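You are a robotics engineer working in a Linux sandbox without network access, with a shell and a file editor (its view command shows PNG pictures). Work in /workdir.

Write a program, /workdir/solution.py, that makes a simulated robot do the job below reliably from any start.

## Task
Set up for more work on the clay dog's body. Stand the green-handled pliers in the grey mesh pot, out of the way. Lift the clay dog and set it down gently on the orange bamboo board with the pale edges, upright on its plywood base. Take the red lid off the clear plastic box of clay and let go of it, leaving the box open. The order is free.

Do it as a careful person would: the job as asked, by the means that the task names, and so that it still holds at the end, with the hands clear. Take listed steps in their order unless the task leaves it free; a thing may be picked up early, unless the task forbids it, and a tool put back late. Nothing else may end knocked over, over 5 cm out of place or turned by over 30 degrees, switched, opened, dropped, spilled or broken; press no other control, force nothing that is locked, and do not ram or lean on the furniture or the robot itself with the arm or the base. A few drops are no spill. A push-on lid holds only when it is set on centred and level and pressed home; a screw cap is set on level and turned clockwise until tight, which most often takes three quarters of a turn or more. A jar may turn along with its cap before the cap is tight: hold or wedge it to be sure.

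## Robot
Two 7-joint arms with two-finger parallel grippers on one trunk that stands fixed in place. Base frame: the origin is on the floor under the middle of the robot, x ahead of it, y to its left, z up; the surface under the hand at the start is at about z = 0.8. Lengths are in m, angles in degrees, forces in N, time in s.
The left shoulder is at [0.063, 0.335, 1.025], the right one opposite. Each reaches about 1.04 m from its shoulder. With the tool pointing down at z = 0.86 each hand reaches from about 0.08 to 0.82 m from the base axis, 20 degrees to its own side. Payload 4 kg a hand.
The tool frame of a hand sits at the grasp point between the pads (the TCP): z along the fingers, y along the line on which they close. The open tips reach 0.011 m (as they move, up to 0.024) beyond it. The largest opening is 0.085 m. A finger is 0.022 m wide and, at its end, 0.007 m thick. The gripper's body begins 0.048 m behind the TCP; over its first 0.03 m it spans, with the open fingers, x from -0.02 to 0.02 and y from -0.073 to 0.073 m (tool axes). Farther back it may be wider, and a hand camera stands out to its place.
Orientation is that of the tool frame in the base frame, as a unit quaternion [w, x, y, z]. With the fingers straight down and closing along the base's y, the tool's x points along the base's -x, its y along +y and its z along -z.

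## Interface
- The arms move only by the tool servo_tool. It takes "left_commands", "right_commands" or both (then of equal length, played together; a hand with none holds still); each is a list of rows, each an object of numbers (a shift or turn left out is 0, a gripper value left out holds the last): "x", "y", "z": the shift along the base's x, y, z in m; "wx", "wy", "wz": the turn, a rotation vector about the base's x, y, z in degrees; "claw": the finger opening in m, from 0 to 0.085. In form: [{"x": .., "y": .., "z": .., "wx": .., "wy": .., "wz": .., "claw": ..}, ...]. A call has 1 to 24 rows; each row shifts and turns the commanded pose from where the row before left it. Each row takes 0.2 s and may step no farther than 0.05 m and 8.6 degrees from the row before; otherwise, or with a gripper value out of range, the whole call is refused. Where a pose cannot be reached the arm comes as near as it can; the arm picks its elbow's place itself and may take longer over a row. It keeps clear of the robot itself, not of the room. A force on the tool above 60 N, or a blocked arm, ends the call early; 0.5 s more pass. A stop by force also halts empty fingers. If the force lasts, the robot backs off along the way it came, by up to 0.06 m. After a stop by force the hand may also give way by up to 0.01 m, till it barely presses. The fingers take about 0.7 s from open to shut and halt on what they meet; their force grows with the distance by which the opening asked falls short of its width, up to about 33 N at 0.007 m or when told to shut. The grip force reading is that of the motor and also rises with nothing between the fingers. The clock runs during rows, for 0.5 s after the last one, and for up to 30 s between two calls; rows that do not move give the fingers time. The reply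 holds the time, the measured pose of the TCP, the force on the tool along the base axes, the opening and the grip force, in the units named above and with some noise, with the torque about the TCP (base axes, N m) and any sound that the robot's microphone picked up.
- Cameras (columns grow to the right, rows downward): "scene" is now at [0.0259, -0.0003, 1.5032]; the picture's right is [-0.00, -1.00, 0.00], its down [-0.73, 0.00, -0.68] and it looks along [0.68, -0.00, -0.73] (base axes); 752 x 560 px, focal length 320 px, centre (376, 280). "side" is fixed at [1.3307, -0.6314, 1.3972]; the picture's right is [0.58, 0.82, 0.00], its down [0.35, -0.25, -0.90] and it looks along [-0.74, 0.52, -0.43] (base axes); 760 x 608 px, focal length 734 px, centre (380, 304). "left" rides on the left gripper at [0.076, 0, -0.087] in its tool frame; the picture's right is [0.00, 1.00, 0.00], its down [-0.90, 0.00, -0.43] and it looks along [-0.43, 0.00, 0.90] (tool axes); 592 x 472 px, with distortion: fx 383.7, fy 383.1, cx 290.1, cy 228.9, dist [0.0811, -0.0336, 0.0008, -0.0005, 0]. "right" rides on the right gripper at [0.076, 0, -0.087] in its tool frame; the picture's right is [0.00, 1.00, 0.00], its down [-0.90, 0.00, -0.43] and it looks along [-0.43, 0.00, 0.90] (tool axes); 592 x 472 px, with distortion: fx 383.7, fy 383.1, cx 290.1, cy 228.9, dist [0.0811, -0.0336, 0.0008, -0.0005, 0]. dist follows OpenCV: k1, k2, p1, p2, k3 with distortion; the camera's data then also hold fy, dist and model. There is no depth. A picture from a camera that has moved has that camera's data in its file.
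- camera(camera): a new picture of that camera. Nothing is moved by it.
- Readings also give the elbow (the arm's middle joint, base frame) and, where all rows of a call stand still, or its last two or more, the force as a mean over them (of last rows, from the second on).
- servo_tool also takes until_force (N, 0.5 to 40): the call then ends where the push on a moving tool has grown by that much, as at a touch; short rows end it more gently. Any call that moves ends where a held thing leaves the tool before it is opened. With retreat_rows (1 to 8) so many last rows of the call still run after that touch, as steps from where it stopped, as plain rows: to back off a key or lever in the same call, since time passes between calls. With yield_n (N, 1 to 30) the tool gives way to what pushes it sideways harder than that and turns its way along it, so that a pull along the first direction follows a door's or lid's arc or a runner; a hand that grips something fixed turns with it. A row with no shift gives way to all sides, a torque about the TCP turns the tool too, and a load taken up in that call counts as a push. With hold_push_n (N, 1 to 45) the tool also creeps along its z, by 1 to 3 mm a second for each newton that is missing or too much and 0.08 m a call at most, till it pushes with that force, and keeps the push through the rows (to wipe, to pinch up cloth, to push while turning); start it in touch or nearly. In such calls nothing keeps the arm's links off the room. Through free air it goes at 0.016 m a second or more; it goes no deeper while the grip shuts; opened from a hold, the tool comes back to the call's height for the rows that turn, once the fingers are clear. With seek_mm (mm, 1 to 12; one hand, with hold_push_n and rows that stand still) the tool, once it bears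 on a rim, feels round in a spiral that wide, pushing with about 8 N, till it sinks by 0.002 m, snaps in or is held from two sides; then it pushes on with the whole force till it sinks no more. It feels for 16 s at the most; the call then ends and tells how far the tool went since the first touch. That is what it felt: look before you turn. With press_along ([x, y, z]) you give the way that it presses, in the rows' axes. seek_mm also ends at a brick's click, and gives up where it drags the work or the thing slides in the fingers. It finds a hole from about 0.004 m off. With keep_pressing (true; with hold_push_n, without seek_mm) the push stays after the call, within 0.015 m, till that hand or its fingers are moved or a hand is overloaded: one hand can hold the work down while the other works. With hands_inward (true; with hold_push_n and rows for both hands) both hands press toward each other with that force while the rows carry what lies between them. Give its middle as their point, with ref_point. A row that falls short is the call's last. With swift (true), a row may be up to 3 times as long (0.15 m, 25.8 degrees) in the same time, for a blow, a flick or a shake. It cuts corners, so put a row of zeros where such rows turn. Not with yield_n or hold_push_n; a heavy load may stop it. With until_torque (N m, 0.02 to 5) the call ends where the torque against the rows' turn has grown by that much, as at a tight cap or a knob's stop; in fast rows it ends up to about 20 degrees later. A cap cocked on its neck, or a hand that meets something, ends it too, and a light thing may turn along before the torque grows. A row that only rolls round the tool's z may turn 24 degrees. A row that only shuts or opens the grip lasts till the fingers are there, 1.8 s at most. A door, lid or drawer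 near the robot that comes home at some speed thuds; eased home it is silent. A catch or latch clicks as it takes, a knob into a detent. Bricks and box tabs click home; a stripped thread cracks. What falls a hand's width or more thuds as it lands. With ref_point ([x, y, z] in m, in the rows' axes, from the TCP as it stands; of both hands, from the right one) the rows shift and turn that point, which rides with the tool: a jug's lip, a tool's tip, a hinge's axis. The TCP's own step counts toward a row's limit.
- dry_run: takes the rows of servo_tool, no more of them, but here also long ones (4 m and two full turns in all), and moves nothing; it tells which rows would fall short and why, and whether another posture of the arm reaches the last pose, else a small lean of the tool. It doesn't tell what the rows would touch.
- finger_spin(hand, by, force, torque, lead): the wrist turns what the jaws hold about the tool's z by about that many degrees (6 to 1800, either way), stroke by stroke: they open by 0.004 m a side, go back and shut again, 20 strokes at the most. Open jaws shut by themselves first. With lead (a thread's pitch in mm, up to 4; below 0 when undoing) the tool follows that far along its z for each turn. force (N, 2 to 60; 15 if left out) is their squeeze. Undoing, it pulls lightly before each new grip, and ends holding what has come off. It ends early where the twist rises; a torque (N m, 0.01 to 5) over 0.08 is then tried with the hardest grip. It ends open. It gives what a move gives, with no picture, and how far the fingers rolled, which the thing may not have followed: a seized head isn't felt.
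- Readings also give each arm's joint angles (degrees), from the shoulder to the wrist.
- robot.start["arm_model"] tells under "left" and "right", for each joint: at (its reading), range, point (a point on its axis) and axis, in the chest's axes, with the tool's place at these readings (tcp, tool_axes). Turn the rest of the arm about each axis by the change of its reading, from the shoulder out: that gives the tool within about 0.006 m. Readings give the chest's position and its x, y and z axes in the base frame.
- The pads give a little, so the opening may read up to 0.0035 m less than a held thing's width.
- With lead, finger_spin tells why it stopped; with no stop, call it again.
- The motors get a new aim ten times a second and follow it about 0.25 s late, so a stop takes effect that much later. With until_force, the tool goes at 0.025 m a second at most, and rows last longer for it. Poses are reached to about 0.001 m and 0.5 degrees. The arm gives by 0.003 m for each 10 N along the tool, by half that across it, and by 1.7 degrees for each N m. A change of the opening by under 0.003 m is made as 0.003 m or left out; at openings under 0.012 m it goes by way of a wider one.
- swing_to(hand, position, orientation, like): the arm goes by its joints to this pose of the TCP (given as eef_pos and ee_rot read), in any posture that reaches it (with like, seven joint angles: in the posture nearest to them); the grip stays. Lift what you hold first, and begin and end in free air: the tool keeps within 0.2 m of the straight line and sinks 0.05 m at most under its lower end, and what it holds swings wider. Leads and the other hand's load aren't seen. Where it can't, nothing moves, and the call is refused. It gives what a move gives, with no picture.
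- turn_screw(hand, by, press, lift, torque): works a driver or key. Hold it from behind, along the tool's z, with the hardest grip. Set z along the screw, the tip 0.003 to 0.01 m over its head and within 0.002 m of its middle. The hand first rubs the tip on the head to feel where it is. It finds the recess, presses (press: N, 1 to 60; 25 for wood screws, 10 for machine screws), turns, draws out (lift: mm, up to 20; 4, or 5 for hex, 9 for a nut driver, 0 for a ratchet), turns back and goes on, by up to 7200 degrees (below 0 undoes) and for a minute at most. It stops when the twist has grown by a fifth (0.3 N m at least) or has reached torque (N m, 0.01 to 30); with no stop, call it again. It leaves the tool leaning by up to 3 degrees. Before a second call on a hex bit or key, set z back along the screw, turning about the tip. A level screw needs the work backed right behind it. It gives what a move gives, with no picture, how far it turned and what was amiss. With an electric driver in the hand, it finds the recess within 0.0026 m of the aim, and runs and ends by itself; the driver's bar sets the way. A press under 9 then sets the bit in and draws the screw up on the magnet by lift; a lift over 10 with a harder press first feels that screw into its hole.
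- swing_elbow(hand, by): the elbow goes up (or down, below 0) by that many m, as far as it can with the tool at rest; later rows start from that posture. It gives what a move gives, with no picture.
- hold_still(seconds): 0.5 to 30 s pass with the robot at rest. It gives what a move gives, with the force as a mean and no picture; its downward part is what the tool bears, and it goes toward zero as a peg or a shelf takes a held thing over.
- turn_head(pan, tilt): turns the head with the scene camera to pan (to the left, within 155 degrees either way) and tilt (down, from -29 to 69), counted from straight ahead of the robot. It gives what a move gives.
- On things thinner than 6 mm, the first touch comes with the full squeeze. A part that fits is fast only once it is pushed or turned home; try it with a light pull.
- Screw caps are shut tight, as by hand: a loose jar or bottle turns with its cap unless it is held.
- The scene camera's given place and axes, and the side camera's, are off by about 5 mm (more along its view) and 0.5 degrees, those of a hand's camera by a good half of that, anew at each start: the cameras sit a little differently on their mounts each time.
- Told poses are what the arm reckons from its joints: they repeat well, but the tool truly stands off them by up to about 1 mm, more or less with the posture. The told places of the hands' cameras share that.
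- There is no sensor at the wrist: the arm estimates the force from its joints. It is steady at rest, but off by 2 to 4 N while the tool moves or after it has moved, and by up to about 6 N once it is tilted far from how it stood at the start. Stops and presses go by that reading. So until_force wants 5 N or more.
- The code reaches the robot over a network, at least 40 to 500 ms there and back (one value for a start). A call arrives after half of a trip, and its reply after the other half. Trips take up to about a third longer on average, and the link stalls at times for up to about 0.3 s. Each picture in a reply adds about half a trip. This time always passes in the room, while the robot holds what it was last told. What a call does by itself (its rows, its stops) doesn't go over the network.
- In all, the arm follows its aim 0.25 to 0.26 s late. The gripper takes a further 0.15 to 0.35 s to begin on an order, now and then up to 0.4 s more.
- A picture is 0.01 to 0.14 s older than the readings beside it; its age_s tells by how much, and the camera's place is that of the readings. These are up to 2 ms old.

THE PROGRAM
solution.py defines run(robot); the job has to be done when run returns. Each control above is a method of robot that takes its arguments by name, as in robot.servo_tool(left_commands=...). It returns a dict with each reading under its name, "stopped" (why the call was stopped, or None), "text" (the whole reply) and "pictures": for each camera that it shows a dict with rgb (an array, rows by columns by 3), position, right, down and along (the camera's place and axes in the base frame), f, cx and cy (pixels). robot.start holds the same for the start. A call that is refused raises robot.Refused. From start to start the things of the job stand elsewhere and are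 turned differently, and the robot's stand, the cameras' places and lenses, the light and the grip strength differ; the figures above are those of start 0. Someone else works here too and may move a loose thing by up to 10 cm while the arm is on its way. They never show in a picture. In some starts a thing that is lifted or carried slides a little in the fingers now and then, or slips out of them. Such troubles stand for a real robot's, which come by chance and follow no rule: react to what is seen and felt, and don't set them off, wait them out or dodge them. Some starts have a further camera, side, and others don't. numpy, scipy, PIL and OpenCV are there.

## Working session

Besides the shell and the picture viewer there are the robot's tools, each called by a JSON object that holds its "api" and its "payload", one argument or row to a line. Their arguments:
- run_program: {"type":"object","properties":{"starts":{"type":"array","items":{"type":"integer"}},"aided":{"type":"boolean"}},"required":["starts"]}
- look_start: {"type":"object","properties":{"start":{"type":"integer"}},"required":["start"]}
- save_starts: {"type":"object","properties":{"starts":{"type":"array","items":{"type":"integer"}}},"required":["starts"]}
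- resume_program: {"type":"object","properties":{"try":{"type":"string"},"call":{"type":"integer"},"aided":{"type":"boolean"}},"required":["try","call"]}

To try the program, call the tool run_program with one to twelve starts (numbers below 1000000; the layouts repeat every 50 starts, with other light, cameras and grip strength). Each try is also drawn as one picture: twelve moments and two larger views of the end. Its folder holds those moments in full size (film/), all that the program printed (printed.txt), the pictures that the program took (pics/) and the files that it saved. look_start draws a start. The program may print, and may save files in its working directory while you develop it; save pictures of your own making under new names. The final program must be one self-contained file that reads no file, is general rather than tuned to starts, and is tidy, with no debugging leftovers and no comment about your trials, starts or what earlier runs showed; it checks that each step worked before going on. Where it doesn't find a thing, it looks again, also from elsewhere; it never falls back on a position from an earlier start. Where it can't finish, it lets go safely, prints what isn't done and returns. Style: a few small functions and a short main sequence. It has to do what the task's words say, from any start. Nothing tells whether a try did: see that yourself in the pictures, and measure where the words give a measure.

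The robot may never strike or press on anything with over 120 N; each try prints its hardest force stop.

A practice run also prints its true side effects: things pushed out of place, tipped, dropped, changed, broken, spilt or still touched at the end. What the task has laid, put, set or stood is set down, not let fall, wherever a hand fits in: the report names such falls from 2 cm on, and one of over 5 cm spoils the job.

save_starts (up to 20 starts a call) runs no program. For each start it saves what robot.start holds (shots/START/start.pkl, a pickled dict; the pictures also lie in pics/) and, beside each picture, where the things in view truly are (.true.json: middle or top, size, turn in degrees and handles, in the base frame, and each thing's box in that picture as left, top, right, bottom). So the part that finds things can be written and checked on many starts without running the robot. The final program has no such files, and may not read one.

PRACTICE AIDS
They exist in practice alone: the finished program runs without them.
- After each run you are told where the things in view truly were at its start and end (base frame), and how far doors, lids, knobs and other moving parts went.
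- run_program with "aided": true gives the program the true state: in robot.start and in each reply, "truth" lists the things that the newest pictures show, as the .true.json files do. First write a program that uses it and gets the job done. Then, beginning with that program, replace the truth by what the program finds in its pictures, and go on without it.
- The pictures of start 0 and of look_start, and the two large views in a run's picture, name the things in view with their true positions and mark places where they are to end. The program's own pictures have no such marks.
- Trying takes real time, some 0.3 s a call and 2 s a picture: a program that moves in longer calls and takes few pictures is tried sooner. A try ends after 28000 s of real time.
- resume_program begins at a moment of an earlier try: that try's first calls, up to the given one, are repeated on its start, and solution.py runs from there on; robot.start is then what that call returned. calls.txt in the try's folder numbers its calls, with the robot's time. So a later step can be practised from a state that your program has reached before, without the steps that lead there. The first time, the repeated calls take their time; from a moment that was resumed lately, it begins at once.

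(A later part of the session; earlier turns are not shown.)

```bash
cd /workdir && ls && wc -l see.py act.py dbg.py && cat act.py
```

```text
a1.py
a2.py
a3.py
a4.py
a5.py
act.py
act_v1.py
dbg.py
dogcloud.npy
e1.py
e10.py
e2.py
e3.py
e4.py
e5.py
e6.py
e7.py
e8.py
e9.py
geo.py
k1.py
k2.py
k3.py
k4.py
k5.py
lg.sh
lib.py
mk.sh
mont.py
pics
runs
see.py
see_v1.py
shots
solution.py
start0
t1.py
t10.py
t2.py
t3.py
t4.py
t5.py
t6.py
t7.py
t8.py
t9.py
truth.py
view
vp.py
x1.py
  214 see.py
  527 act.py
   71 dbg.py
  812 total


# ---------------------------------------------------------------- the hands

class Unfinished(Exception):
    pass


FINGERS_DOWN = np.diag([1.0, -1.0, -1.0])
OPEN, TIP, WRIST, STRETCH = 0.085, 0.024, 0.309, 0.72
REST_JOINTS, FLIPPED_JOINTS = [0, -12, 15, 80, 0, 87, 8], [70, 50, -26, 113, -82, -93, 9]


def heading(azimuth):
    return turn('z', azimuth)[:, 0]


def azimuth_of(v):
    return np.degrees(np.arctan2(v[1], v[0]))


def leaning(azimuth, lean, roll=0):
    """Orientation of a hand whose camera stands out toward the azimuth and whose fingers lean that way."""
    return turn('ZXY', azimuth, roll, -lean) @ FINGERS_DOWN


def tilted(down):
    """Orientation of a hand, tilted the shortest way so that this direction in tool axes points down."""
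    return FINGERS_DOWN @ Rotation.align_vectors([UP], [down])[0].as_matrix()


class Hand:
    def __init__(self, robot, side, readings):
        self.robot, self.side, self.readings = robot, side, readings
        self.sign = 1 if side == 'left' else -1
        self.shoulder = np.array([0.063, 0.335 * self.sign, 1.025])
        self.shift, self.shift_score, self.gripped_at = np.zeros(3), 0, None

    def call(self, control, **arguments):
        reply = getattr(self.robot, control)(**arguments)
        self.readings.update(reply)
        return reply

    @property
    def position(self):
        return np.array(self.readings[self.side + '_eef_pos'])

    @property
    def rotation(self):
        return Rotation.from_quat(np.roll(self.readings[self.side + '_ee_rot'], -1)).as_matrix()

    @property
    def width(self):
        return self.readings[self.side + '_gripper_width']

    @property
    def joints(self):
        return np.array(self.readings[self.side + '_joint angles'])

    @property
    def holds(self):
        return self.gripped_at is not None and self.width > 0.007

    def bearing(self, position):
        return azimuth_of(position[:2] - self.shoulder[:2])

    def reaches(self, position, rotation):
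        return np.linalg.norm(position - rotation[:, 2] * WRIST - self.shoulder) < STRETCH

    def move(self, position, rotation=None, step=0.04, claw=None, touch=None):
        """Go straight to a pose, turning the way round that the wrist allows. Tells whether it ran to its end."""
        ends = self.rotation, self.rotation if rotation is None else rotation
        spins = [azimuth_of((r @ tilted(-r[2]).T)[:, 0]) for r in ends]
        spin = wrap(spins[1] - spins[0])
        wound = spin - self.sign * self.joints[6] - wrap(self.bearing(position) - self.bearing(self.position))
        if abs(spin) > 45 and abs(wound) > 180:
            spin -= 360 * np.sign(wound)
        shift, bend = position - self.position, np.degrees(np.arccos(min(ends[0][2] @ ends[1][2], 1)))
        count = int(max(np.linalg.norm(shift) / step, np.hypot(spin, bend * 1.3) / min(7, step * 300))) + 1
        path = [turn('z', spins[0] + spin * t) @ tilted(-ends[0][2] * (1 - t) - ends[1][2] * t)
                for t in np.linspace(0, 1, count + 1)]
        rows = [dict(zip(('x', 'y', 'z', 'wx', 'wy', 'wz'),
                         np.r_[shift / count, Rotation.from_matrix(b @ a.T).as_rotvec(degrees=True)].tolist()),
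                     **({} if claw is None else {'claw': claw})) for a, b in zip(path, path[1:])]
        guard = {'until_force': touch} if touch else {}
        return not any(self.call('servo_tool', **{self.side + '_commands': rows[i:i + 24]}, **guard)['stopped']
                       for i in range(0, count, 24))

    def nudge(self, shift, **options):
        return self.move(self.position + shift, **options)

    def rise(self, height):
        if height > self.position[2]:
            self.nudge(UP * (height - self.position[2]))

    def lower(self, height):
        """Go down until the fingers or their load rest on something, to this height at the lowest."""
        for _ in range(4):
            before = self.position[2]
            if self.nudge(UP * (height - before), step=0.004, touch=5.5) or before - self.position[2] < 0.003:
                break

    def swing(self, position, rotation, joints):
        self.call('swing_to', hand=self.side, position=position.tolist(), like=joints,
                  orientation=np.roll(Rotation.from_matrix(rotation).as_quat(), 1).tolist())

    def grip(self, thinnest, thickest):
        """Shut the fingers. Tells whether what lies between them is as thick as expected."""
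        self.gripped_at = self.position, self.rotation
        self.call('servo_tool', **{self.side + '_commands': [{'claw': 0}]})
        return thinnest < self.width < thickest

    def let_go(self, opening, back):
        """Open the fingers and draw them back along their length."""
        self.gripped_at = None
        self.call('servo_tool', **{self.side + '_commands': [{'claw': opening}]})
        self.nudge(-self.rotation[:, 2] * back, step=0.015)

    def put_back(self):
        """Set what the hand still holds down where it was taken."""
        if self.holds:
            position, rotation = self.gripped_at
            self.move(np.r_[position[:2], max(position[2], self.position[2])], rotation, step=0.02)
            self.lower(position[2] - 0.005)
            self.let_go(min(self.width + 0.012, OPEN), 0.048)

    def look(self):
        """A picture of the hand's camera; its place is corrected from the clearest sight of the fingertips so far."""
        picture = dict(self.call('camera', camera=self.side)['pictures'][self.side])
        picture['position'] = np.array(picture['position'], float)
        if self.width > OPEN - 0.001 and self.shift_score < 0.42:
            shift, score = camera_shift(picture, self.position, self.rotation)
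            if score > max(self.shift_score, 0.3):
                self.shift, self.shift_score = shift, score
        picture['position'] += self.rotation @ self.shift
        return picture

    def aim(self, target, distance, azimuth=None, lean=30):
        """Point the camera at a target from above, leaning as far as the arm's reach asks."""
        for lean in range(lean, 80, 5):
            rotation = leaning(self.bearing(target) if azimuth is None else azimuth, lean)
            position = target - rotation @ ([0.076, 0, -0.087] + np.array([-0.43, 0, 0.9]) * distance)
            if self.reaches(position, rotation):
                break
        self.rise(min(position[2], 1.1) - 0.002)
        self.move(position, rotation, claw=OPEN)

    def park(self):
        """Go up and aside, into the arm's resting posture."""
        position, rotation = np.array([0.37, 0.47 * self.sign, 1.27]), leaning(15 * self.sign, 25)
        self.rise(1.12)
        if self.joints[5] > 0 and np.linalg.norm(position - self.position) > 0.01:
            self.move(position, rotation, claw=OPEN)
        if np.abs(self.joints - REST_JOINTS).max() > 35:
            self.swing(position, rotation, REST_JOINTS)


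# ---------------------------------------------------------------- finding things

VIEWPOINTS = np.array([(0.5, 0.3), (0.8, 0.15), (0.5, 0.0), (0.5, -0.3), (0.65, 0.45), (0.7, -0.2), (0.55, -0.55)])
LEFT_SIDE, FAR_SIDE, MIDDLE, RIGHT_SIDE = VIEWPOINTS[:4]


def sure(found, least):
    pose, score = found
    return pose if score > least else None


def pot_in(picture, near, reach):
    return sure(locate(cue_of(picture, grey), POT, near, reach, [BENCH], [0]), 0.33)


def see_pot(hand, near, reach):
    return pot_in(hand.look(), near, reach)


def see_board(hand, near, reach):
    return sure(locate(cue_of(hand.look(), pale), BOARD, near, reach, [BOARD_TOP], range(-90, 90, 4)), 0.25)


def see_lid(hand, near, reach):
    return sure(locate(cue_of(hand.look(), red), LID, near, reach, [LID_ON, LID_OFF], range(-90, 90, 6)), 0.45)


def see_pliers(hand, near, reach):
    """The pose of lying pliers, with the angle by which they are open as a fifth number."""
    cue, best = cue_of(hand.look(), green), (None, 0)
    for opening in range(0, WIDE_OPEN + 1, 4):
        model = np.c_[hinged(PLIERS, 1, opening), PLIERS[:, 3]]
        pose, score = locate(cue, model, near, reach, np.array([BOARD_TOP, TURNTABLE, BENCH]) + 0.0055)
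        best = (np.r_[pose, opening], score) if score > best[1] else best
        if score > 0.75:
            break
    return sure(best, 0.45)


def see_dog(hand, near, reach):
    first = hand.look()
    clear = first['position'][2] - 1.03
    hand.nudge(hand.rotation[:, 1] * clear * 0.1)
    return sure(locate(solid_of(first, hand.look(), clear * 0.6), DOG, near, reach, [BENCH, TURNTABLE, BOARD_TOP]), 0.5)


def find(hand, see, name, near, height=BENCH, distance=0.38):
    """A thing's pose from a close look, searching from one viewpoint after another."""
    for spot in [near[:2], *sorted(VIEWPOINTS, key=lambda v: abs(np.linalg.norm(v - near[:2]) - 0.2))[:4]]:
        hand.aim(np.r_[spot, height], distance + 0.12)
        pose = see(hand, spot, 0.35)
        if pose is not None:
            hand.aim(np.r_[pose[:2], max(height, pose[2])], distance)
            pose = see(hand, pose, 0.12)
        if pose is not None:
            return pose
    raise Unfinished('the %s cannot be seen' % name)


def same(pose, other, distance, angle=10):
    return other is not None and np.linalg.norm(pose[:2] - other[:2]) < distance and abs(wrap(pose[3] - other[3])) < angle


def within(board, points):
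    """Which of the points lie over the board."""
    return (np.abs((points - board[:3]) @ turn('z', board[3]))[..., :2] < [0.175, 0.1175]).all(-1)


# ---------------------------------------------------------------- the pliers

NOSE, WIDE_OPEN = np.array([0.067, 0, 0]), 32
PINCH = np.array([0, 0, TIP - 0.012])


def handle_spot(side):
    return np.array([-0.085, side * 0.022, 0])


def pliers_grasp(pliers, side, skew, lean, roll):
    half = np.r_[pliers[:3], pliers[3] + pliers[4] * (side < 0)]
    rotation = leaning(half[3] + 180 + skew, lean, roll)
    return place(half, [handle_spot(side)])[0] - rotation @ PINCH, rotation


def plan_pliers(hand, pliers, board):
    """The handle and the least lean of the hand that reach it. The hand may roll far only past the board's edge."""
    options = []
    for side, skew, lean, roll in product((-1, 1), (0, -20, 20), range(-36, 13, 4), range(-26, 27, 2)):
        position, rotation = pliers_grasp(pliers, side, skew, lean, roll)
        low_finger = position + rotation @ PINCH + rotation[:, 1] * np.copysign(0.004, -rotation[2, 1])
        free = pliers[2] > BOARD_TOP and not within(board, low_finger + np.outer([-0.013, 0.013], rotation[:, 0])).any()
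        wound = abs(wrap(azimuth_of(rotation[:, 0]) - hand.bearing(position)))
        if abs(roll) <= (26 if free else 10) and wound < 163 and hand.reaches(position + UP * 0.03, rotation):
            options.append((abs(roll) * (0.5 if free else 2) + abs(lean) + abs(skew) - 10 * free, side, skew, lean, roll))
    if not options:
        raise Unfinished('the pliers lie out of reach')
    return min(options)[1:]


def take_pliers(hand, pliers, board):
    """Pick the pliers up by one handle. Gives that handle's side and the pliers' axes in the tool frame."""
    side, skew, *_ = plan = plan_pliers(hand, pliers, board)
    position, rotation = pliers_grasp(pliers, *plan)
    hand.move(position + UP * 0.15 - heading(hand.bearing(position)) * 0.09, rotation)
    hand.move(position - rotation[:, 2] * 0.06, rotation, claw=0.021)
    for gap, tolerance in ((0.03, 0.015), (0, 0.008), (None, 0.008)):
        seen = see_pliers(hand, pliers, 0.03)
        if not same(pliers, seen, tolerance):
            return None
        if gap is not None:
            pliers = seen
            position, rotation = pliers_grasp(pliers, *plan)
            if not hand.move(position - rotation[:, 2] * gap, rotation, step=0.01 if gap else 0.003, touch=5):
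                hand.nudge(-rotation[:, 2] * 0.0007)
    if hand.grip(0.007, 0.017):
        hand.nudge(UP * 0.025, step=0.01)
        return (side, rotation.T @ turn('z', pliers[3] + pliers[4] * (side < 0) + skew)) if hand.holds else None


def fit_pliers(picture, side, anchor, position, rotation, spread):
    """Where an anchor point on the pliers is and how they are turned, near a guess; spread is in the guess's axes."""
    cue = cue_of(picture, green)

    def posed(changes):
        turned = Rotation.from_rotvec(changes[..., 3:6], degrees=True).as_matrix()
        return position + changes[..., :3] @ rotation.T, rotation @ turned

    def score(changes):
        places, turns = posed(changes)
        points = hinged(HANDLES, side, np.clip(changes[:, 6] + WIDE_OPEN / 2, 0, WIDE_OPEN)) - anchor
        points = places[:, None] + points @ turns.transpose(0, 2, 1)
        fit = sum(weight * cue(points + axes(picture)[0] * offset).mean(1)
                  for offset, weight in ((-0.009, -0.4), (-0.002, 0.5), (0.002, 0.5), (0.009, -0.4)))
        return fit - 0.015 * ((changes[:, :6] / spread) ** 2).sum(1)
    scatter = np.r_[spread, WIDE_OPEN / 2]
    change, quality = climb(score, np.random.default_rng(0).normal(size=(20000, 7)) * scatter, scatter / 4)
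    return *posed(change), quality


def stands_in(pot, picture):
    spread = [0.004, 0.02, 0.02, 90, 25, 25]
    nose, rotation, quality = fit_pliers(picture, 1, NOSE, pot[:3] + UP * 0.006, turn('y', 90), spread)
    return quality > 0.5 and np.linalg.norm(nose - pot[:3]) < 0.05 and rotation[2, 0] < -0.7


def hang_pliers(hand, side, held, pivot, target, step):
    """Bring the pivot to the target, nose down, so that the jaws clear the pot's rim whether they are shut or open."""
    rotation = tilted(held @ heading(side * WIDE_OPEN / 2))
    rotation = turn('z', hand.bearing(target) - 75 - azimuth_of(rotation[:, 2])) @ rotation
    hand.move(target - rotation @ pivot, rotation, step=step)


def insert_pliers(hand, watcher, side, held, pot):
    """Lower the pliers into the pot in stages, while the other hand watches; a miss starts them again from the top."""
    heights, stage, pinch, spot = BENCH + np.array([0.225, 0.195, 0.172, 0.125]), 0, PINCH, handle_spot(side)
    hand.nudge(UP * 0.08 - heading(hand.bearing(hand.position)) * 0.1)
    for _ in range(16):
        if stage == 0:
            watcher.aim(pot[:3] + UP * 0.18, 0.4, azimuth=70, lean=65)
        hang_pliers(hand, side, held, pinch - held @ spot, np.r_[pot[:2], heights[stage]], 0.01 if stage else 0.03)
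        if not hand.holds:
            return pot
        picture = watcher.look()
        seen = pot_in(picture, pot, 0.15)
        if stage < 2:
            at, rotation, quality = fit_pliers(picture, side, spot, hand.position + hand.rotation @ pinch,
                                               hand.rotation @ held, [0.006, 0.003, 0.004, 5, 8, 3])
            if quality > 0.5:
                pinch, held = hand.rotation.T @ (at - hand.position), hand.rotation.T @ rotation
        pivot = hand.rotation @ (pinch - held @ spot)
        aligned = seen is not None and np.linalg.norm((hand.position + pivot - seen[:3])[:2]) < 0.014
        pot, stage = pot if seen is None else seen, stage + 1 if aligned else 0
        if stage == len(heights):
            hand.lower(BENCH + 0.055 - pivot[2])
            if hand.position[2] + pivot[2] < BENCH + 0.088:
                hand.nudge(UP * 0.001)
                return pot
            stage = 0
        if stage == 0:
            hand.rise(heights[0] - pivot[2] - 0.005)
    raise Unfinished('the pliers do not go into the pot')


def stow_pliers(left, right):
    pot = find(left, see_pot, 'pot', LEFT_SIDE)
    board, pliers = find(left, see_board, 'board', FAR_SIDE, BOARD_TOP), FAR_SIDE
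    for _ in range(8):
        pliers = find(left, see_pliers, 'pliers', pliers)
        taken = take_pliers(left, pliers, board)
        if taken:
            pot = insert_pliers(left, right, *taken, pot)
        left.let_go(0.024, 0.07)
        if taken:
            left.rise(1.15)
            picture = right.look()
            seen = pot_in(picture, pot, 0.1)
            if seen is not None and stands_in(seen, picture):
                return
            right.park()
            left.park()
            pliers = (pliers[:2] + pot[:2]) / 2
    raise Unfinished('the pliers do not stay in the fingers')


# ---------------------------------------------------------------- the dog

PLINTH = [(x, y, 0) for x in (-0.115, 0.115) for y in (-0.057, 0.035)]
LIFT = 0.028


def dog_grasp(dog, lean, spin=0, lift=0):
    """Round the chest from above, with the camera toward the head, or toward the tail for a spin of 180."""
    return place(dog, [(0.012, -0.02, 0.16 + 0.012 * (lean / 50) ** 2 + lift)])[0], leaning(dog[3] + spin, lean)


def take_dog(hand, dog, lean, spin=0):
    """Come down round the dog, see that its body still stands between the fingers, and lift it a little."""
    position, rotation = dog_grasp(dog, lean, spin)
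    behind = position - heading(dog[3]) * 0.008
    hand.move(behind + UP * 0.13, rotation)
    if not hand.move(behind, rotation, step=0.02, touch=5) and hand.position[2] > position[2] + 0.006:
        return False
    first = hand.look()
    hand.nudge(position - behind, step=0.004)
    body = place(dog, CHEST[:, :3] - [0.06 * (spin != 0), 0, 0])
    if solid_of(first, hand.look(), 0.06)(body) @ CHEST[:, 3] < 0.6 or not hand.grip(0.046, 0.06):
        return False
    hand.nudge(UP * LIFT, step=0.005)
    return hand.holds


def carry_dog(hand, route, lean, spin=0):
    """Carry the held dog low along the route and set it down at its end."""
    for pose in route:
        if hand.holds:
            hand.move(*dog_grasp(pose, lean, spin, LIFT), step=0.022)
    if hand.holds:
        hand.lower(hand.position[2] - LIFT - 0.015)


def plan_board(hand, board):
    """A pose of the dog wholly on the board, clear of its far end, and the least lean that reaches it."""
    for lean, skew in ((25, 0), (30, 10), (35, 18), (40, 22), (44, 26), (48, 26), (52, 28)):
        goal = np.r_[board[:3], board[3] + skew * np.sign(wrap(hand.bearing(board) - board[3]))]
        goal[:3] += heading(board[3]) * -0.03 + heading(goal[3] + 90) * 0.011
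        if hand.reaches(*dog_grasp(goal, lean, lift=LIFT)):
            break
    return goal, lean


def shift_dog(hand, dog, stage):
    """Stand the dog on the stage. Gives where it was let go."""
    lean, spin = (25, 0) if abs(wrap(dog[3] - hand.bearing(dog))) < 100 else (0, 180)
    if take_dog(hand, dog, lean, spin):
        carry_dog(hand, [np.r_[stage[:2], dog[2:]], np.r_[stage[:2], dog[2], stage[3]], stage], lean, spin)


def board_dog(hand, dog, board):
    goal, lean = plan_board(hand, board)
    halfway = [goal - [0.18, 0.2, 0, 0]] if dog[0] < goal[0] - 0.18 else []
    if take_dog(hand, dog, lean):
        carry_dog(hand, [np.r_[dog[:2], BOARD_TOP, dog[3]], *halfway, goal], lean)


def move_dog(left, right):
    """The right hand stands the dog beside the box, head forward; from there the left hand reaches the board."""
    box = find(left, see_lid, 'box', MIDDLE)
    board = find(left, see_board, 'board', FAR_SIDE, BOARD_TOP)
    if see_pliers(left, board, 0.12) is not None:
        raise Unfinished('the pliers are in the way')
    left.park()
    stage = np.array([board[0] - 0.388, min(board[1] - 0.3, box[1] - 0.23), BENCH, -40])
    hand, near = right, np.r_[RIGHT_SIDE, BENCH + 0.17]
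    for _ in range(12):
        dog = find(hand, see_dog, 'dog', near, near[2], 0.3)
        if dog[2] > BENCH and hand is left:
            board = find(left, see_board, 'board', board, BOARD_TOP)
            if within(board, place(dog, PLINTH)).all():
                return
        if hand is (left if dog[2] > BENCH or same(stage, dog, 0.08, 20) else right):
            board_dog(left, dog, board) if hand is left else shift_dog(right, dog, stage)
            near, arrived = hand.position, hand is right and hand.holds
            hand.let_go(OPEN, 0.08)
            hand.nudge(-hand.rotation[:, 2] * 0.04 + UP * 0.08)
            if not arrived:
                continue
        else:
            near = dog[:3] + UP * 0.17
        hand.park()
        hand = right if hand is left else left
    raise Unfinished('the dog does not stay in the fingers')


# ---------------------------------------------------------------- the lid

def hold_box(hand, box):
    """Take the box by its near end, under the lid."""
    hand.move(np.array([0.38, -0.15, 1.2]), leaning(20, 40))
    hand.swing(place(box, [(-0.071, 0, 0.22)])[0], leaning(box[3], 70), FLIPPED_JOINTS)
    for back, above in ((0.101, 0.08), (0.101, 0.02), (0.076, 0.002), (0.056, 0)):
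        position = place(np.r_[box[:2], BENCH, box[3]], [(-back, 0, 0.0185 + above)])[0]
        hand.move(position, leaning(box[3], 70), step=0.03 if back > 0.1 else 0.005, touch=None if above > 0.05 else 6)
        seen = see_lid(hand, box, 0.03)
        if not same(box, seen, 0.015):
            return False
        if above > 0.01:
            box = seen
    return hand.grip(0.07, 0.083)


def pinch_lid(hand, lid):
    """Pinch the raised rim of the lid's right side, away from the pot."""
    rim, rotation = place(lid, [(-0.035, -0.043, TIP)])[0], leaning(lid[3], -10)
    hand.move(rim + [0.05, 0, 0.18], rotation, claw=0.03)
    hand.move(rim + UP * 0.025, rotation)
    hand.lower(rim[2] - 0.015)
    hand.nudge(UP * 0.0008)
    return hand.grip(0.008, 0.017)


def remove_lid(hand, holder, lid):
    """Pull the lid off the held box and lay it beside it. Tells whether it lies there."""
    box, width = lid, holder.width
    for _ in range(5):
        lid = find(hand, see_lid, 'lid', lid)
        if lid[2] == LID_OFF:
            return True
        if pinch_lid(hand, lid):
            hand.nudge(UP * 0.035, step=0.002)
            if holder.width < width - 0.003:
                hand.put_back()
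                return False
        if hand.holds:
            hand.nudge(np.r_[box[:2] - lid[:2] + [0.02, -0.15], 0], step=0.03)
        if hand.holds:
            hand.nudge(UP * (LID_OFF + TIP + 0.015 - hand.position[2]), step=0.02)
            hand.lower(LID_OFF + TIP - 0.02)
        hand.let_go(0.03, 0.08)
    return False


def open_box(left, right):
    lid = MIDDLE
    for _ in range(4):
        lid = find(left, see_lid, 'lid', lid)
        left.park()
        done = lid[2] == LID_OFF or hold_box(right, lid) and remove_lid(left, right, lid)
        left.park()
        right.let_go(OPEN, 0.048)
        right.park()
        if done:
            return
    raise Unfinished('the lid does not come off')


# ---------------------------------------------------------------- the job

def run(robot):
    readings = dict(robot.start)
    hands = Hand(robot, 'left', readings), Hand(robot, 'right', readings)
    for hand in hands:
        hand.park()
    for step, aim in ((stow_pliers, 'pliers in the pot'), (move_dog, 'dog on the board'), (open_box, 'lid off the box')):
        try:
            step(*hands)
        except (Unfinished, robot.Refused) as reason:
            print('Not done: %s (%s)' % (aim, reason))
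        for hand in hands:
            hand.put_back()
            hand.park()
```

```bash
cd /workdir && cat see.py && cat dbg.py && cat mk.sh lg.sh
```

```text
from itertools import product

import cv2
import numpy as np
from scipy.spatial.transform import Rotation

UP = np.array([0.0, 0.0, 1.0])
BENCH, TURNTABLE, BOARD_TOP = 0.8, 0.855, 0.866
LID_ON, LID_OFF = 0.868, 0.827


# ---------------------------------------------------------------- geometry

def unit(v):
    return v / np.linalg.norm(v)


def wrap(angle):
    return (angle + 180) % 360 - 180


def turn(axes, *angles):
    return Rotation.from_euler(axes, angles if len(angles) > 1 else angles[0], degrees=True).as_matrix()


def place(pose, points):
    """Base-frame points for one or many poses (x, y, z, yaw)."""
    pose, (x, y, z) = np.asarray(pose)[..., None], np.asarray(points).T[:3]
    c, s = np.cos(np.radians(pose[..., 3, :])), np.sin(np.radians(pose[..., 3, :]))
    return np.stack([pose[..., 0, :] + c * x - s * y, pose[..., 1, :] + s * x + c * y, pose[..., 2, :] + z], -1)


# ---------------------------------------------------------------- shapes

def shape(inside, outside):
    """Rows of x, y, z (given in mm) and a weight: where a thing's cue is to show, and where not."""
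    return np.vstack([np.c_[np.array(points) / 1000, np.full(len(points), sign / len(points))]
                      for points, sign in ((inside, 1), (outside, -1))])


def outline(half_x, half_y, corner, z, count=32):
    """Points round a rectangle with rounded corners."""
    angle = (np.arange(count) + 0.5) * 2 * np.pi / count
    normal = np.c_[np.cos(angle), np.sin(angle)]
    core = np.clip(normal * 1.5, -1, 1) * [half_x - corner, half_y - corner]
    straight = np.abs(normal) * 1.5 >= 1
    return [(*xy, z) for xy in core + corner * np.array([unit(n) for n in normal * straight])]


def ring(radius, z, count=24):
    return [(radius * np.cos(a), radius * np.sin(a), z) for a in np.arange(count) * 2 * np.pi / count]


def handles(offsets):
    """Points along both handles of the pliers, from the pivot, with the nose along x."""
    x = np.arange(-108, -25, 8)
    y = np.interp(x, [-115, -100, -80, -60, -40, -24], [19, 21.5, 22, 20.5, 16.5, 11])
    radius = np.interp(x, [-116, -100, -80, -24], [1, 5, 5.5, 4.5])
    return [(a, side * (b + k * r), 0) for side in (-1, 1) for k in offsets for a, b, r in zip(x, y, radius)]


def both(points):
    return [(x, side * y, z) for side in (-1, 1) for x, y, z in points]


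SPINE = [(-90, -32, 167, 20), (-70, -23, 177, 25), (-50, -18, 186, 24), (-30, -18, 185, 25), (-10, -19, 182, 28),
         (10, -19, 181, 28), (30, -17, 184, 30), (48, -14, 188, 30)]
HEAD = [(x, y, 236) for x in (66, 84) for y in (12, 28, 44, 58)]
DOG = shape([(x, y + k * w, top - 10 - 20 * abs(k)) for x, y, top, w in SPINE for k in (-0.8, -0.4, 0, 0.4, 0.8)]
            + [(x, y, top - 16) for x, y, top in HEAD] * 2,
            [(x, y + k * w, 141) for x, y, top, w in SPINE[:-1] for k in (-1.3, 1.3)] * 2
            + [(x, y, top + 10) for x, y, top, w in SPINE] + [(-114, y, 141) for y in (-50, -35, -20)] * 2
            + [(x, y, 218) for x in (42, 108) for y in (10, 25, 40)] * 2)
CHEST = shape(list(product((20, 30, 40), (-32, -18, -4), [155])),
              list(product((20, 30, 40), (-58, 22), [140])) + [(x, -18, 205) for x in (20, 30)])
PLIERS = shape(handles((-0.6, 0, 0.6)) + both([(-112, 19.5, 0), (-27, 12, 0)]) * 3,
               handles((-1.5, 1.5)) + both([(-119, 18.5, 0), (-20, 9.5, 0)]) * 3)
HANDLES = np.array(handles([0]) + both([(-111, 19.7, 0)])) / 1000
POT = shape(ring(39, 97, 32) * 3 + ring(36, 4, 24) + ring(15, 5, 8), ring(45, 97, 32) + ring(33, 97, 32) + ring(50, 5, 16))
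LID = shape(outline(82, 46, 24, -2) + outline(83, 47, 24, -15) + outline(60, 25, 10, -4, 16),
            outline(91, 55, 30, -9) + outline(100, 64, 36, -9))
BOARD = shape(both([(x, y, 0) for x in (-168, -160, -130, -60, -20, 20, 60, 130, 160, 168) for y in (100, 113)]),
              both([(x, y, 0) for x in (-160, -120, -80, -40, 0, 40, 80, 110) for y in (80, 90, 123)]
                   + [(x, 106, 0) for x in (-181, 181)] * 2 + [(x, 108, 0) for x in (-93, 93)] * 3))


def hinged(points, side, opening):
    """Points of the pliers with the handle opposite to this side swung out, by one or many angles."""
    return np.where(points[:, 1:2] * side < 0, place(np.multiply.outer(opening, [0, 0, 0, side]), points), points[:, :3])


def fingers(gap):
    """Points beside the edges of the open fingertips, in the tool frame; gap is their distance from the edge."""
    return both([(9.7 + gap, y, 9.5) for y in (44, 46, 48)] + [(x, 42.5 - gap, 11.3) for x in (-5, 0, 5)]
                + [(-11, 42.5 - gap, z) for z in (-10, -3, 4)] + [(11, 49 + gap, z) for z in (0, 5)])


FINGERS = shape(fingers(0.5) + fingers(1.5), fingers(-0.5) + fingers(-1.5))


# ---------------------------------------------------------------- seeing

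def ramp(value, low, high):
    return np.clip((value - low) / (high - low), 0, 1)


def green(r, g, b):
    return ramp((g - r) / (g + r + 10), -0.09, 0.04) * ramp(g, 150, 100) * ramp(b / (g + 5), 0.2, 0.4)


def grey(r, g, b):
    blue = b / (r + 8)
    return ramp(blue - np.percentile(blue, 25), 0.05, 0.45)


def red(r, g, b):
    return ramp((r - 2 * g + b) / (r + 15), 0.2, 0.45) * ramp((r - b) / (r + 15), 0.2, 0.4)


def pale(r, g, b):
    return ramp(g / (r + 30), 0.4, 0.85)


def warm(r, g, b):
    return np.sqrt(ramp(r - b, 0, 100))


def axes(picture):
    return np.array([picture['right'], picture['down'], picture['along']])


def lens(picture):
    return (np.array([[picture['f'], 0, picture['cx']], [0, picture.get('fy', picture['f']), picture['cy']], [0, 0, 1]]),
            np.array(picture.get('dist', np.zeros(5)), float))


def cue_of(picture, colour):
    """A function that tells for base-frame points how strongly the picture shows the colour there."""
    matrix, distortion = lens(picture)
    rgb = cv2.GaussianBlur(picture['rgb'].astype(np.float32), (0, 0), 0.8)
    strength = np.pad(cv2.undistort(colour(*rgb.transpose(2, 0, 1)), matrix, distortion), 1)
    to_pixels = (matrix @ axes(picture)).T

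    def cue(points):
        q = (points - picture['position']) @ to_pixels
        pixel = np.clip(q[..., :2] / np.maximum(q[..., 2:], 1e-3) + 1.5, 0, np.array(strength.shape[::-1]) - 1).astype(int)
        return strength[pixel[..., 1], pixel[..., 0]]
    return cue


def solid_of(first, second, nearest):
    """A function that tells which points lie under the surface that two pictures show in stereo."""
    baseline = second['position'] - first['position']
    across = unit(baseline)
    down = unit(np.cross(first['along'], across))
    frame = np.array([across, down, np.cross(across, down)])
    f, scale = first['f'], first['f'] * np.linalg.norm(baseline)
    reach, size = int(np.ceil(scale / nearest / 16)) * 16, max(first['rgb'].shape)
    matrix = np.array([[f, 0, size / 2 + reach], [0, f, size / 2], [0, 0, 1]])
    pair = [cv2.remap(p['rgb'], *cv2.initUndistortRectifyMap(*lens(p), frame @ axes(p).T, matrix, (size + reach, size),
                                                            cv2.CV_32FC1), cv2.INTER_CUBIC) for p in (first, second)]
    disparity = cv2.StereoSGBM_create(0, reach, 5, P1=600, P2=2400, disp12MaxDiff=1, uniquenessRatio=10,
                                      speckleWindowSize=100, speckleRange=1).compute(*pair) / 16
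    v, u = np.nonzero((disparity > 3) & (pair[0].max(2) > 25))
    cloud = (np.c_[u - matrix[0, 2], v - matrix[1, 2], np.full(len(u), f)] * (scale / f / disparity[v, u])[:, None]
             @ frame + first['position'])

    def cell(points):
        return tuple(np.moveaxis(np.clip((points[..., :2] + [0, 0.8]) / 0.002, 0, 799).astype(int), -1, 0))
    top = np.full((800, 800), BENCH, np.float32)
    np.maximum.at(top, cell(cloud), cloud[:, 2].astype(np.float32))
    top = cv2.medianBlur(cv2.morphologyEx(top, cv2.MORPH_CLOSE, np.ones((3, 3))), 3)
    return lambda points: ramp(top[cell(points)] - points[..., 2], -0.006, 0.006)


def climb(score, guesses, spread):
    """The best of the guesses after a random search that narrows step by step, and its score."""
    random, guesses = np.random.default_rng(0), np.array(guesses, float)
    for step in range(9):
        best = guesses[np.argsort(-score(guesses))[:20]]
        noise = random.normal(size=(1500, len(spread))) * spread * 0.7 ** step
        guesses = np.vstack([best, best[random.integers(len(best), size=len(noise))] + noise])
    scores = score(guesses)
    return guesses[scores.argmax()], scores.max()


def locate(cue, model, near, reach, heights, yaws=range(0, 360, 6)):
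    """The pose (x, y, z, yaw) within reach of a place at which the model fits the cue best, and how well."""
    step = 0.003
    half = int(np.hypot(*model.T[:2]).max() / step) + 2
    span = np.arange(-int(reach / step) - half, int(reach / step) + half + 1) * step
    grid = np.stack(np.meshgrid(span + near[0], span + near[1], 0, indexing='ij'), -1)[:, :, 0]
    levels = np.round(model[:, 2] / 0.02) * 0.02
    guesses = []
    for height in heights:
        layers = {level: cv2.blur(cue(grid + UP * (height + model[levels == level, 2].mean())).astype(np.float32), (2, 2))
                  for level in set(levels)}
        for yaw in yaws:
            cells, fit = np.round(place([0, 0, 0, yaw], model)[:, :2] / step).astype(int) + half, 0
            for level, layer in layers.items():
                kernel = np.zeros((2 * half + 1,) * 2, np.float32)
                np.add.at(kernel, tuple(cells[levels == level].T), model[levels == level, 3])
                fit = fit + cv2.matchTemplate(layer, kernel, cv2.TM_CCORR)
            i, j = np.unravel_index(fit.argmax(), fit.shape)
            guesses.append([*grid[i + half, j + half, :2], height, yaw])
    return climb(lambda poses: cue(place(poses, model)) @ model[:, 3], guesses, [0.004, 0.004, 0, 3])


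def camera_shift(picture, position, rotation):
    """How far a hand's camera sits from its told place, in tool axes, from where it sees the open fingertips."""
    cue = cue_of(picture, warm)
    grid = np.stack(np.meshgrid(*[np.arange(-0.009, 0.01, 0.0015)] * 3), -1).reshape(-1, 3)
    return climb(lambda shifts: cue(position + (FINGERS[:, :3] - shifts[:, None]) @ rotation.T) @ FINGERS[:, 3],
                 grid, [0.001] * 3)


# ======== practice logging (not part of the final program)
import pickle as _pk, sys as _sys
_T={}; _N=[0]; _H={}
def _log(*a):
    with open('log.txt','a') as f: print(*a,file=f)
def _r(v,n=3): return '['+' '.join(('%.*f'%(n,x)) for x in v)+']'
_NAMES={'pliers':'long-nosed pliers','pot':'tool pot','lid':'lid','board':'bamboo board','dog':'clay dog model'}
def _truth(what):
    t=_T.get(_NAMES[what])
    if t is None: return None
    c=np.array(t['centre']); y=t.get('yaw') or 0
    if what=='pliers': return np.r_[place([*c,y],[[.024,.0105,0]])[0],y]
    if what=='pot': return np.r_[c[:2],c[2]-.049,0]
    if what=='lid': return np.r_[c[:2],c[2]+.009,y]
    if what=='board': return np.r_[c[:2],.866,y+90]
    if what=='dog': return np.r_[c[:2],c[2]-.123,y+90]
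_call=Hand.call
def _dcall(self,control,**a):
    _H[self.side]=self
    rep=_call(self,control,**a); _N[0]+=1
    t=rep.get('truth') or []
    if isinstance(t,dict): t=t.get('things',[])
    if control=='camera':
        for x in t: _T[x['name']]=x
    return rep
Hand.call=_dcall
def _state(h):
    l=h.readings; s=h.side
    st=(l.get('stopped') or ''); st='TOUCH' if 'changed' in st else st[-50:]
    return '#%d t%.0f %s %s F%s w%.4f q%s %s'%(_N[0],l['clock'],s[0].upper(),_r(h.position),_r(l[s+'_ft_force'],0),h.width,_r(l[s+'_joint angles'],0),st)
def _who():
    f=_sys._getframe(2)
    while f.f_code.co_name in ('nudge','_dmove','lower','rise'): f=f.f_back
    return f.f_code.co_name
_move=Hand.move
def _dmove(self,position,rotation=None,**k):
    R=self.rotation if rotation is None else rotation
    ok=_move(self,position,rotation,**k); e=np.linalg.norm(self.position-position)*1000; a=np.degrees(Rotation.from_matrix(R@self.rotation.T).magnitude())
    _log(_who(),_state(self),'ERR %.0f %.0f'%(e,a) if ok and (e>4 or a>2) else ''); return ok
Hand.move=_dmove
_grip=Hand.grip
def _dgrip(self,*a): r=_grip(self,*a); _log(_who(),'GRIP',r,_state(self)); return r
Hand.grip=_dgrip
_swing=Hand.swing
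def _dswing(self,*a): _swing(self,*a); _log(_who(),'swing',_state(self))
Hand.swing=_dswing
_solid=solid_of
def solid_of(a,b,n):
    f=_solid(a,b,n)
    if n>.061: return f
    def g(p): r=f(p); _log('   CHEST %.2f'%(r@CHEST[:,3])); return r
    return g
_look=Hand.look
def _dlook(self):
    P=_look(self); _pk.dump((P,dict(_T),{k:v for k,v in self.readings.items() if k not in('pictures','truth','arm_model')},self.side),open('%03d_%s.pkl'%(_N[0],_who()),'wb')); return P
Hand.look=_dlook
_locate=locate
def locate(cue,model,*a,**k):
    p,s=_locate(cue,model,*a,**k); what=[n for n,m in (('pliers',PLIERS),('pot',POT),('lid',LID),('board',BOARD),('dog',DOG)) if m.shape==model.shape][0]
    t=_truth(what); sym={'pot':.01,'lid':180,'board':180}.get(what,360)
    _log('  SEE #%d'%_N[0],what,_r(p[:3]),'%.0f'%p[3],'score %.2f'%s,'' if t is None else 'err %s %.1f tilt %s'%(_r((p-t)[:3]*1000,1),(p[3]-t[3]+sym/2)%sym-sym/2,_T[_NAMES[what]].get('tilt'))); return p,s
def _wrap(name,fmt):
    f=globals()[name]
    def g(*a,**k):
        r=f(*a,**k); _log('  ',name,fmt(r,a)); return r
    g.__name__=name; globals()[name]=g
_wrap('plan_pliers',lambda r,a:r)
_wrap('plan_board',lambda r,a:(_r(r[0]),r[1]))
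_wrap('fit_pliers',lambda r,a:'d%s rot%s q%.2f'%(_r(a[4].T@(r[0]-a[3])*1000,1),_r(Rotation.from_matrix(a[4].T@r[1]).as_rotvec(degrees=True),0),r[2]))
#!/bin/bash
cat see.py act.py $@ > solution.py; python3 -c "import solution"
#!/bin/bash
# lg.sh rundir [q]  compact log
if [ "$2" = q ]; then cat $1/log.txt; else sed -E 's/ q\[[^]]*\]//' $1/log.txt; fi | sed -E 's/0\.([0-9]{3})/.\1/g;s/ tilt 0$//;s/  +/ /g'
```

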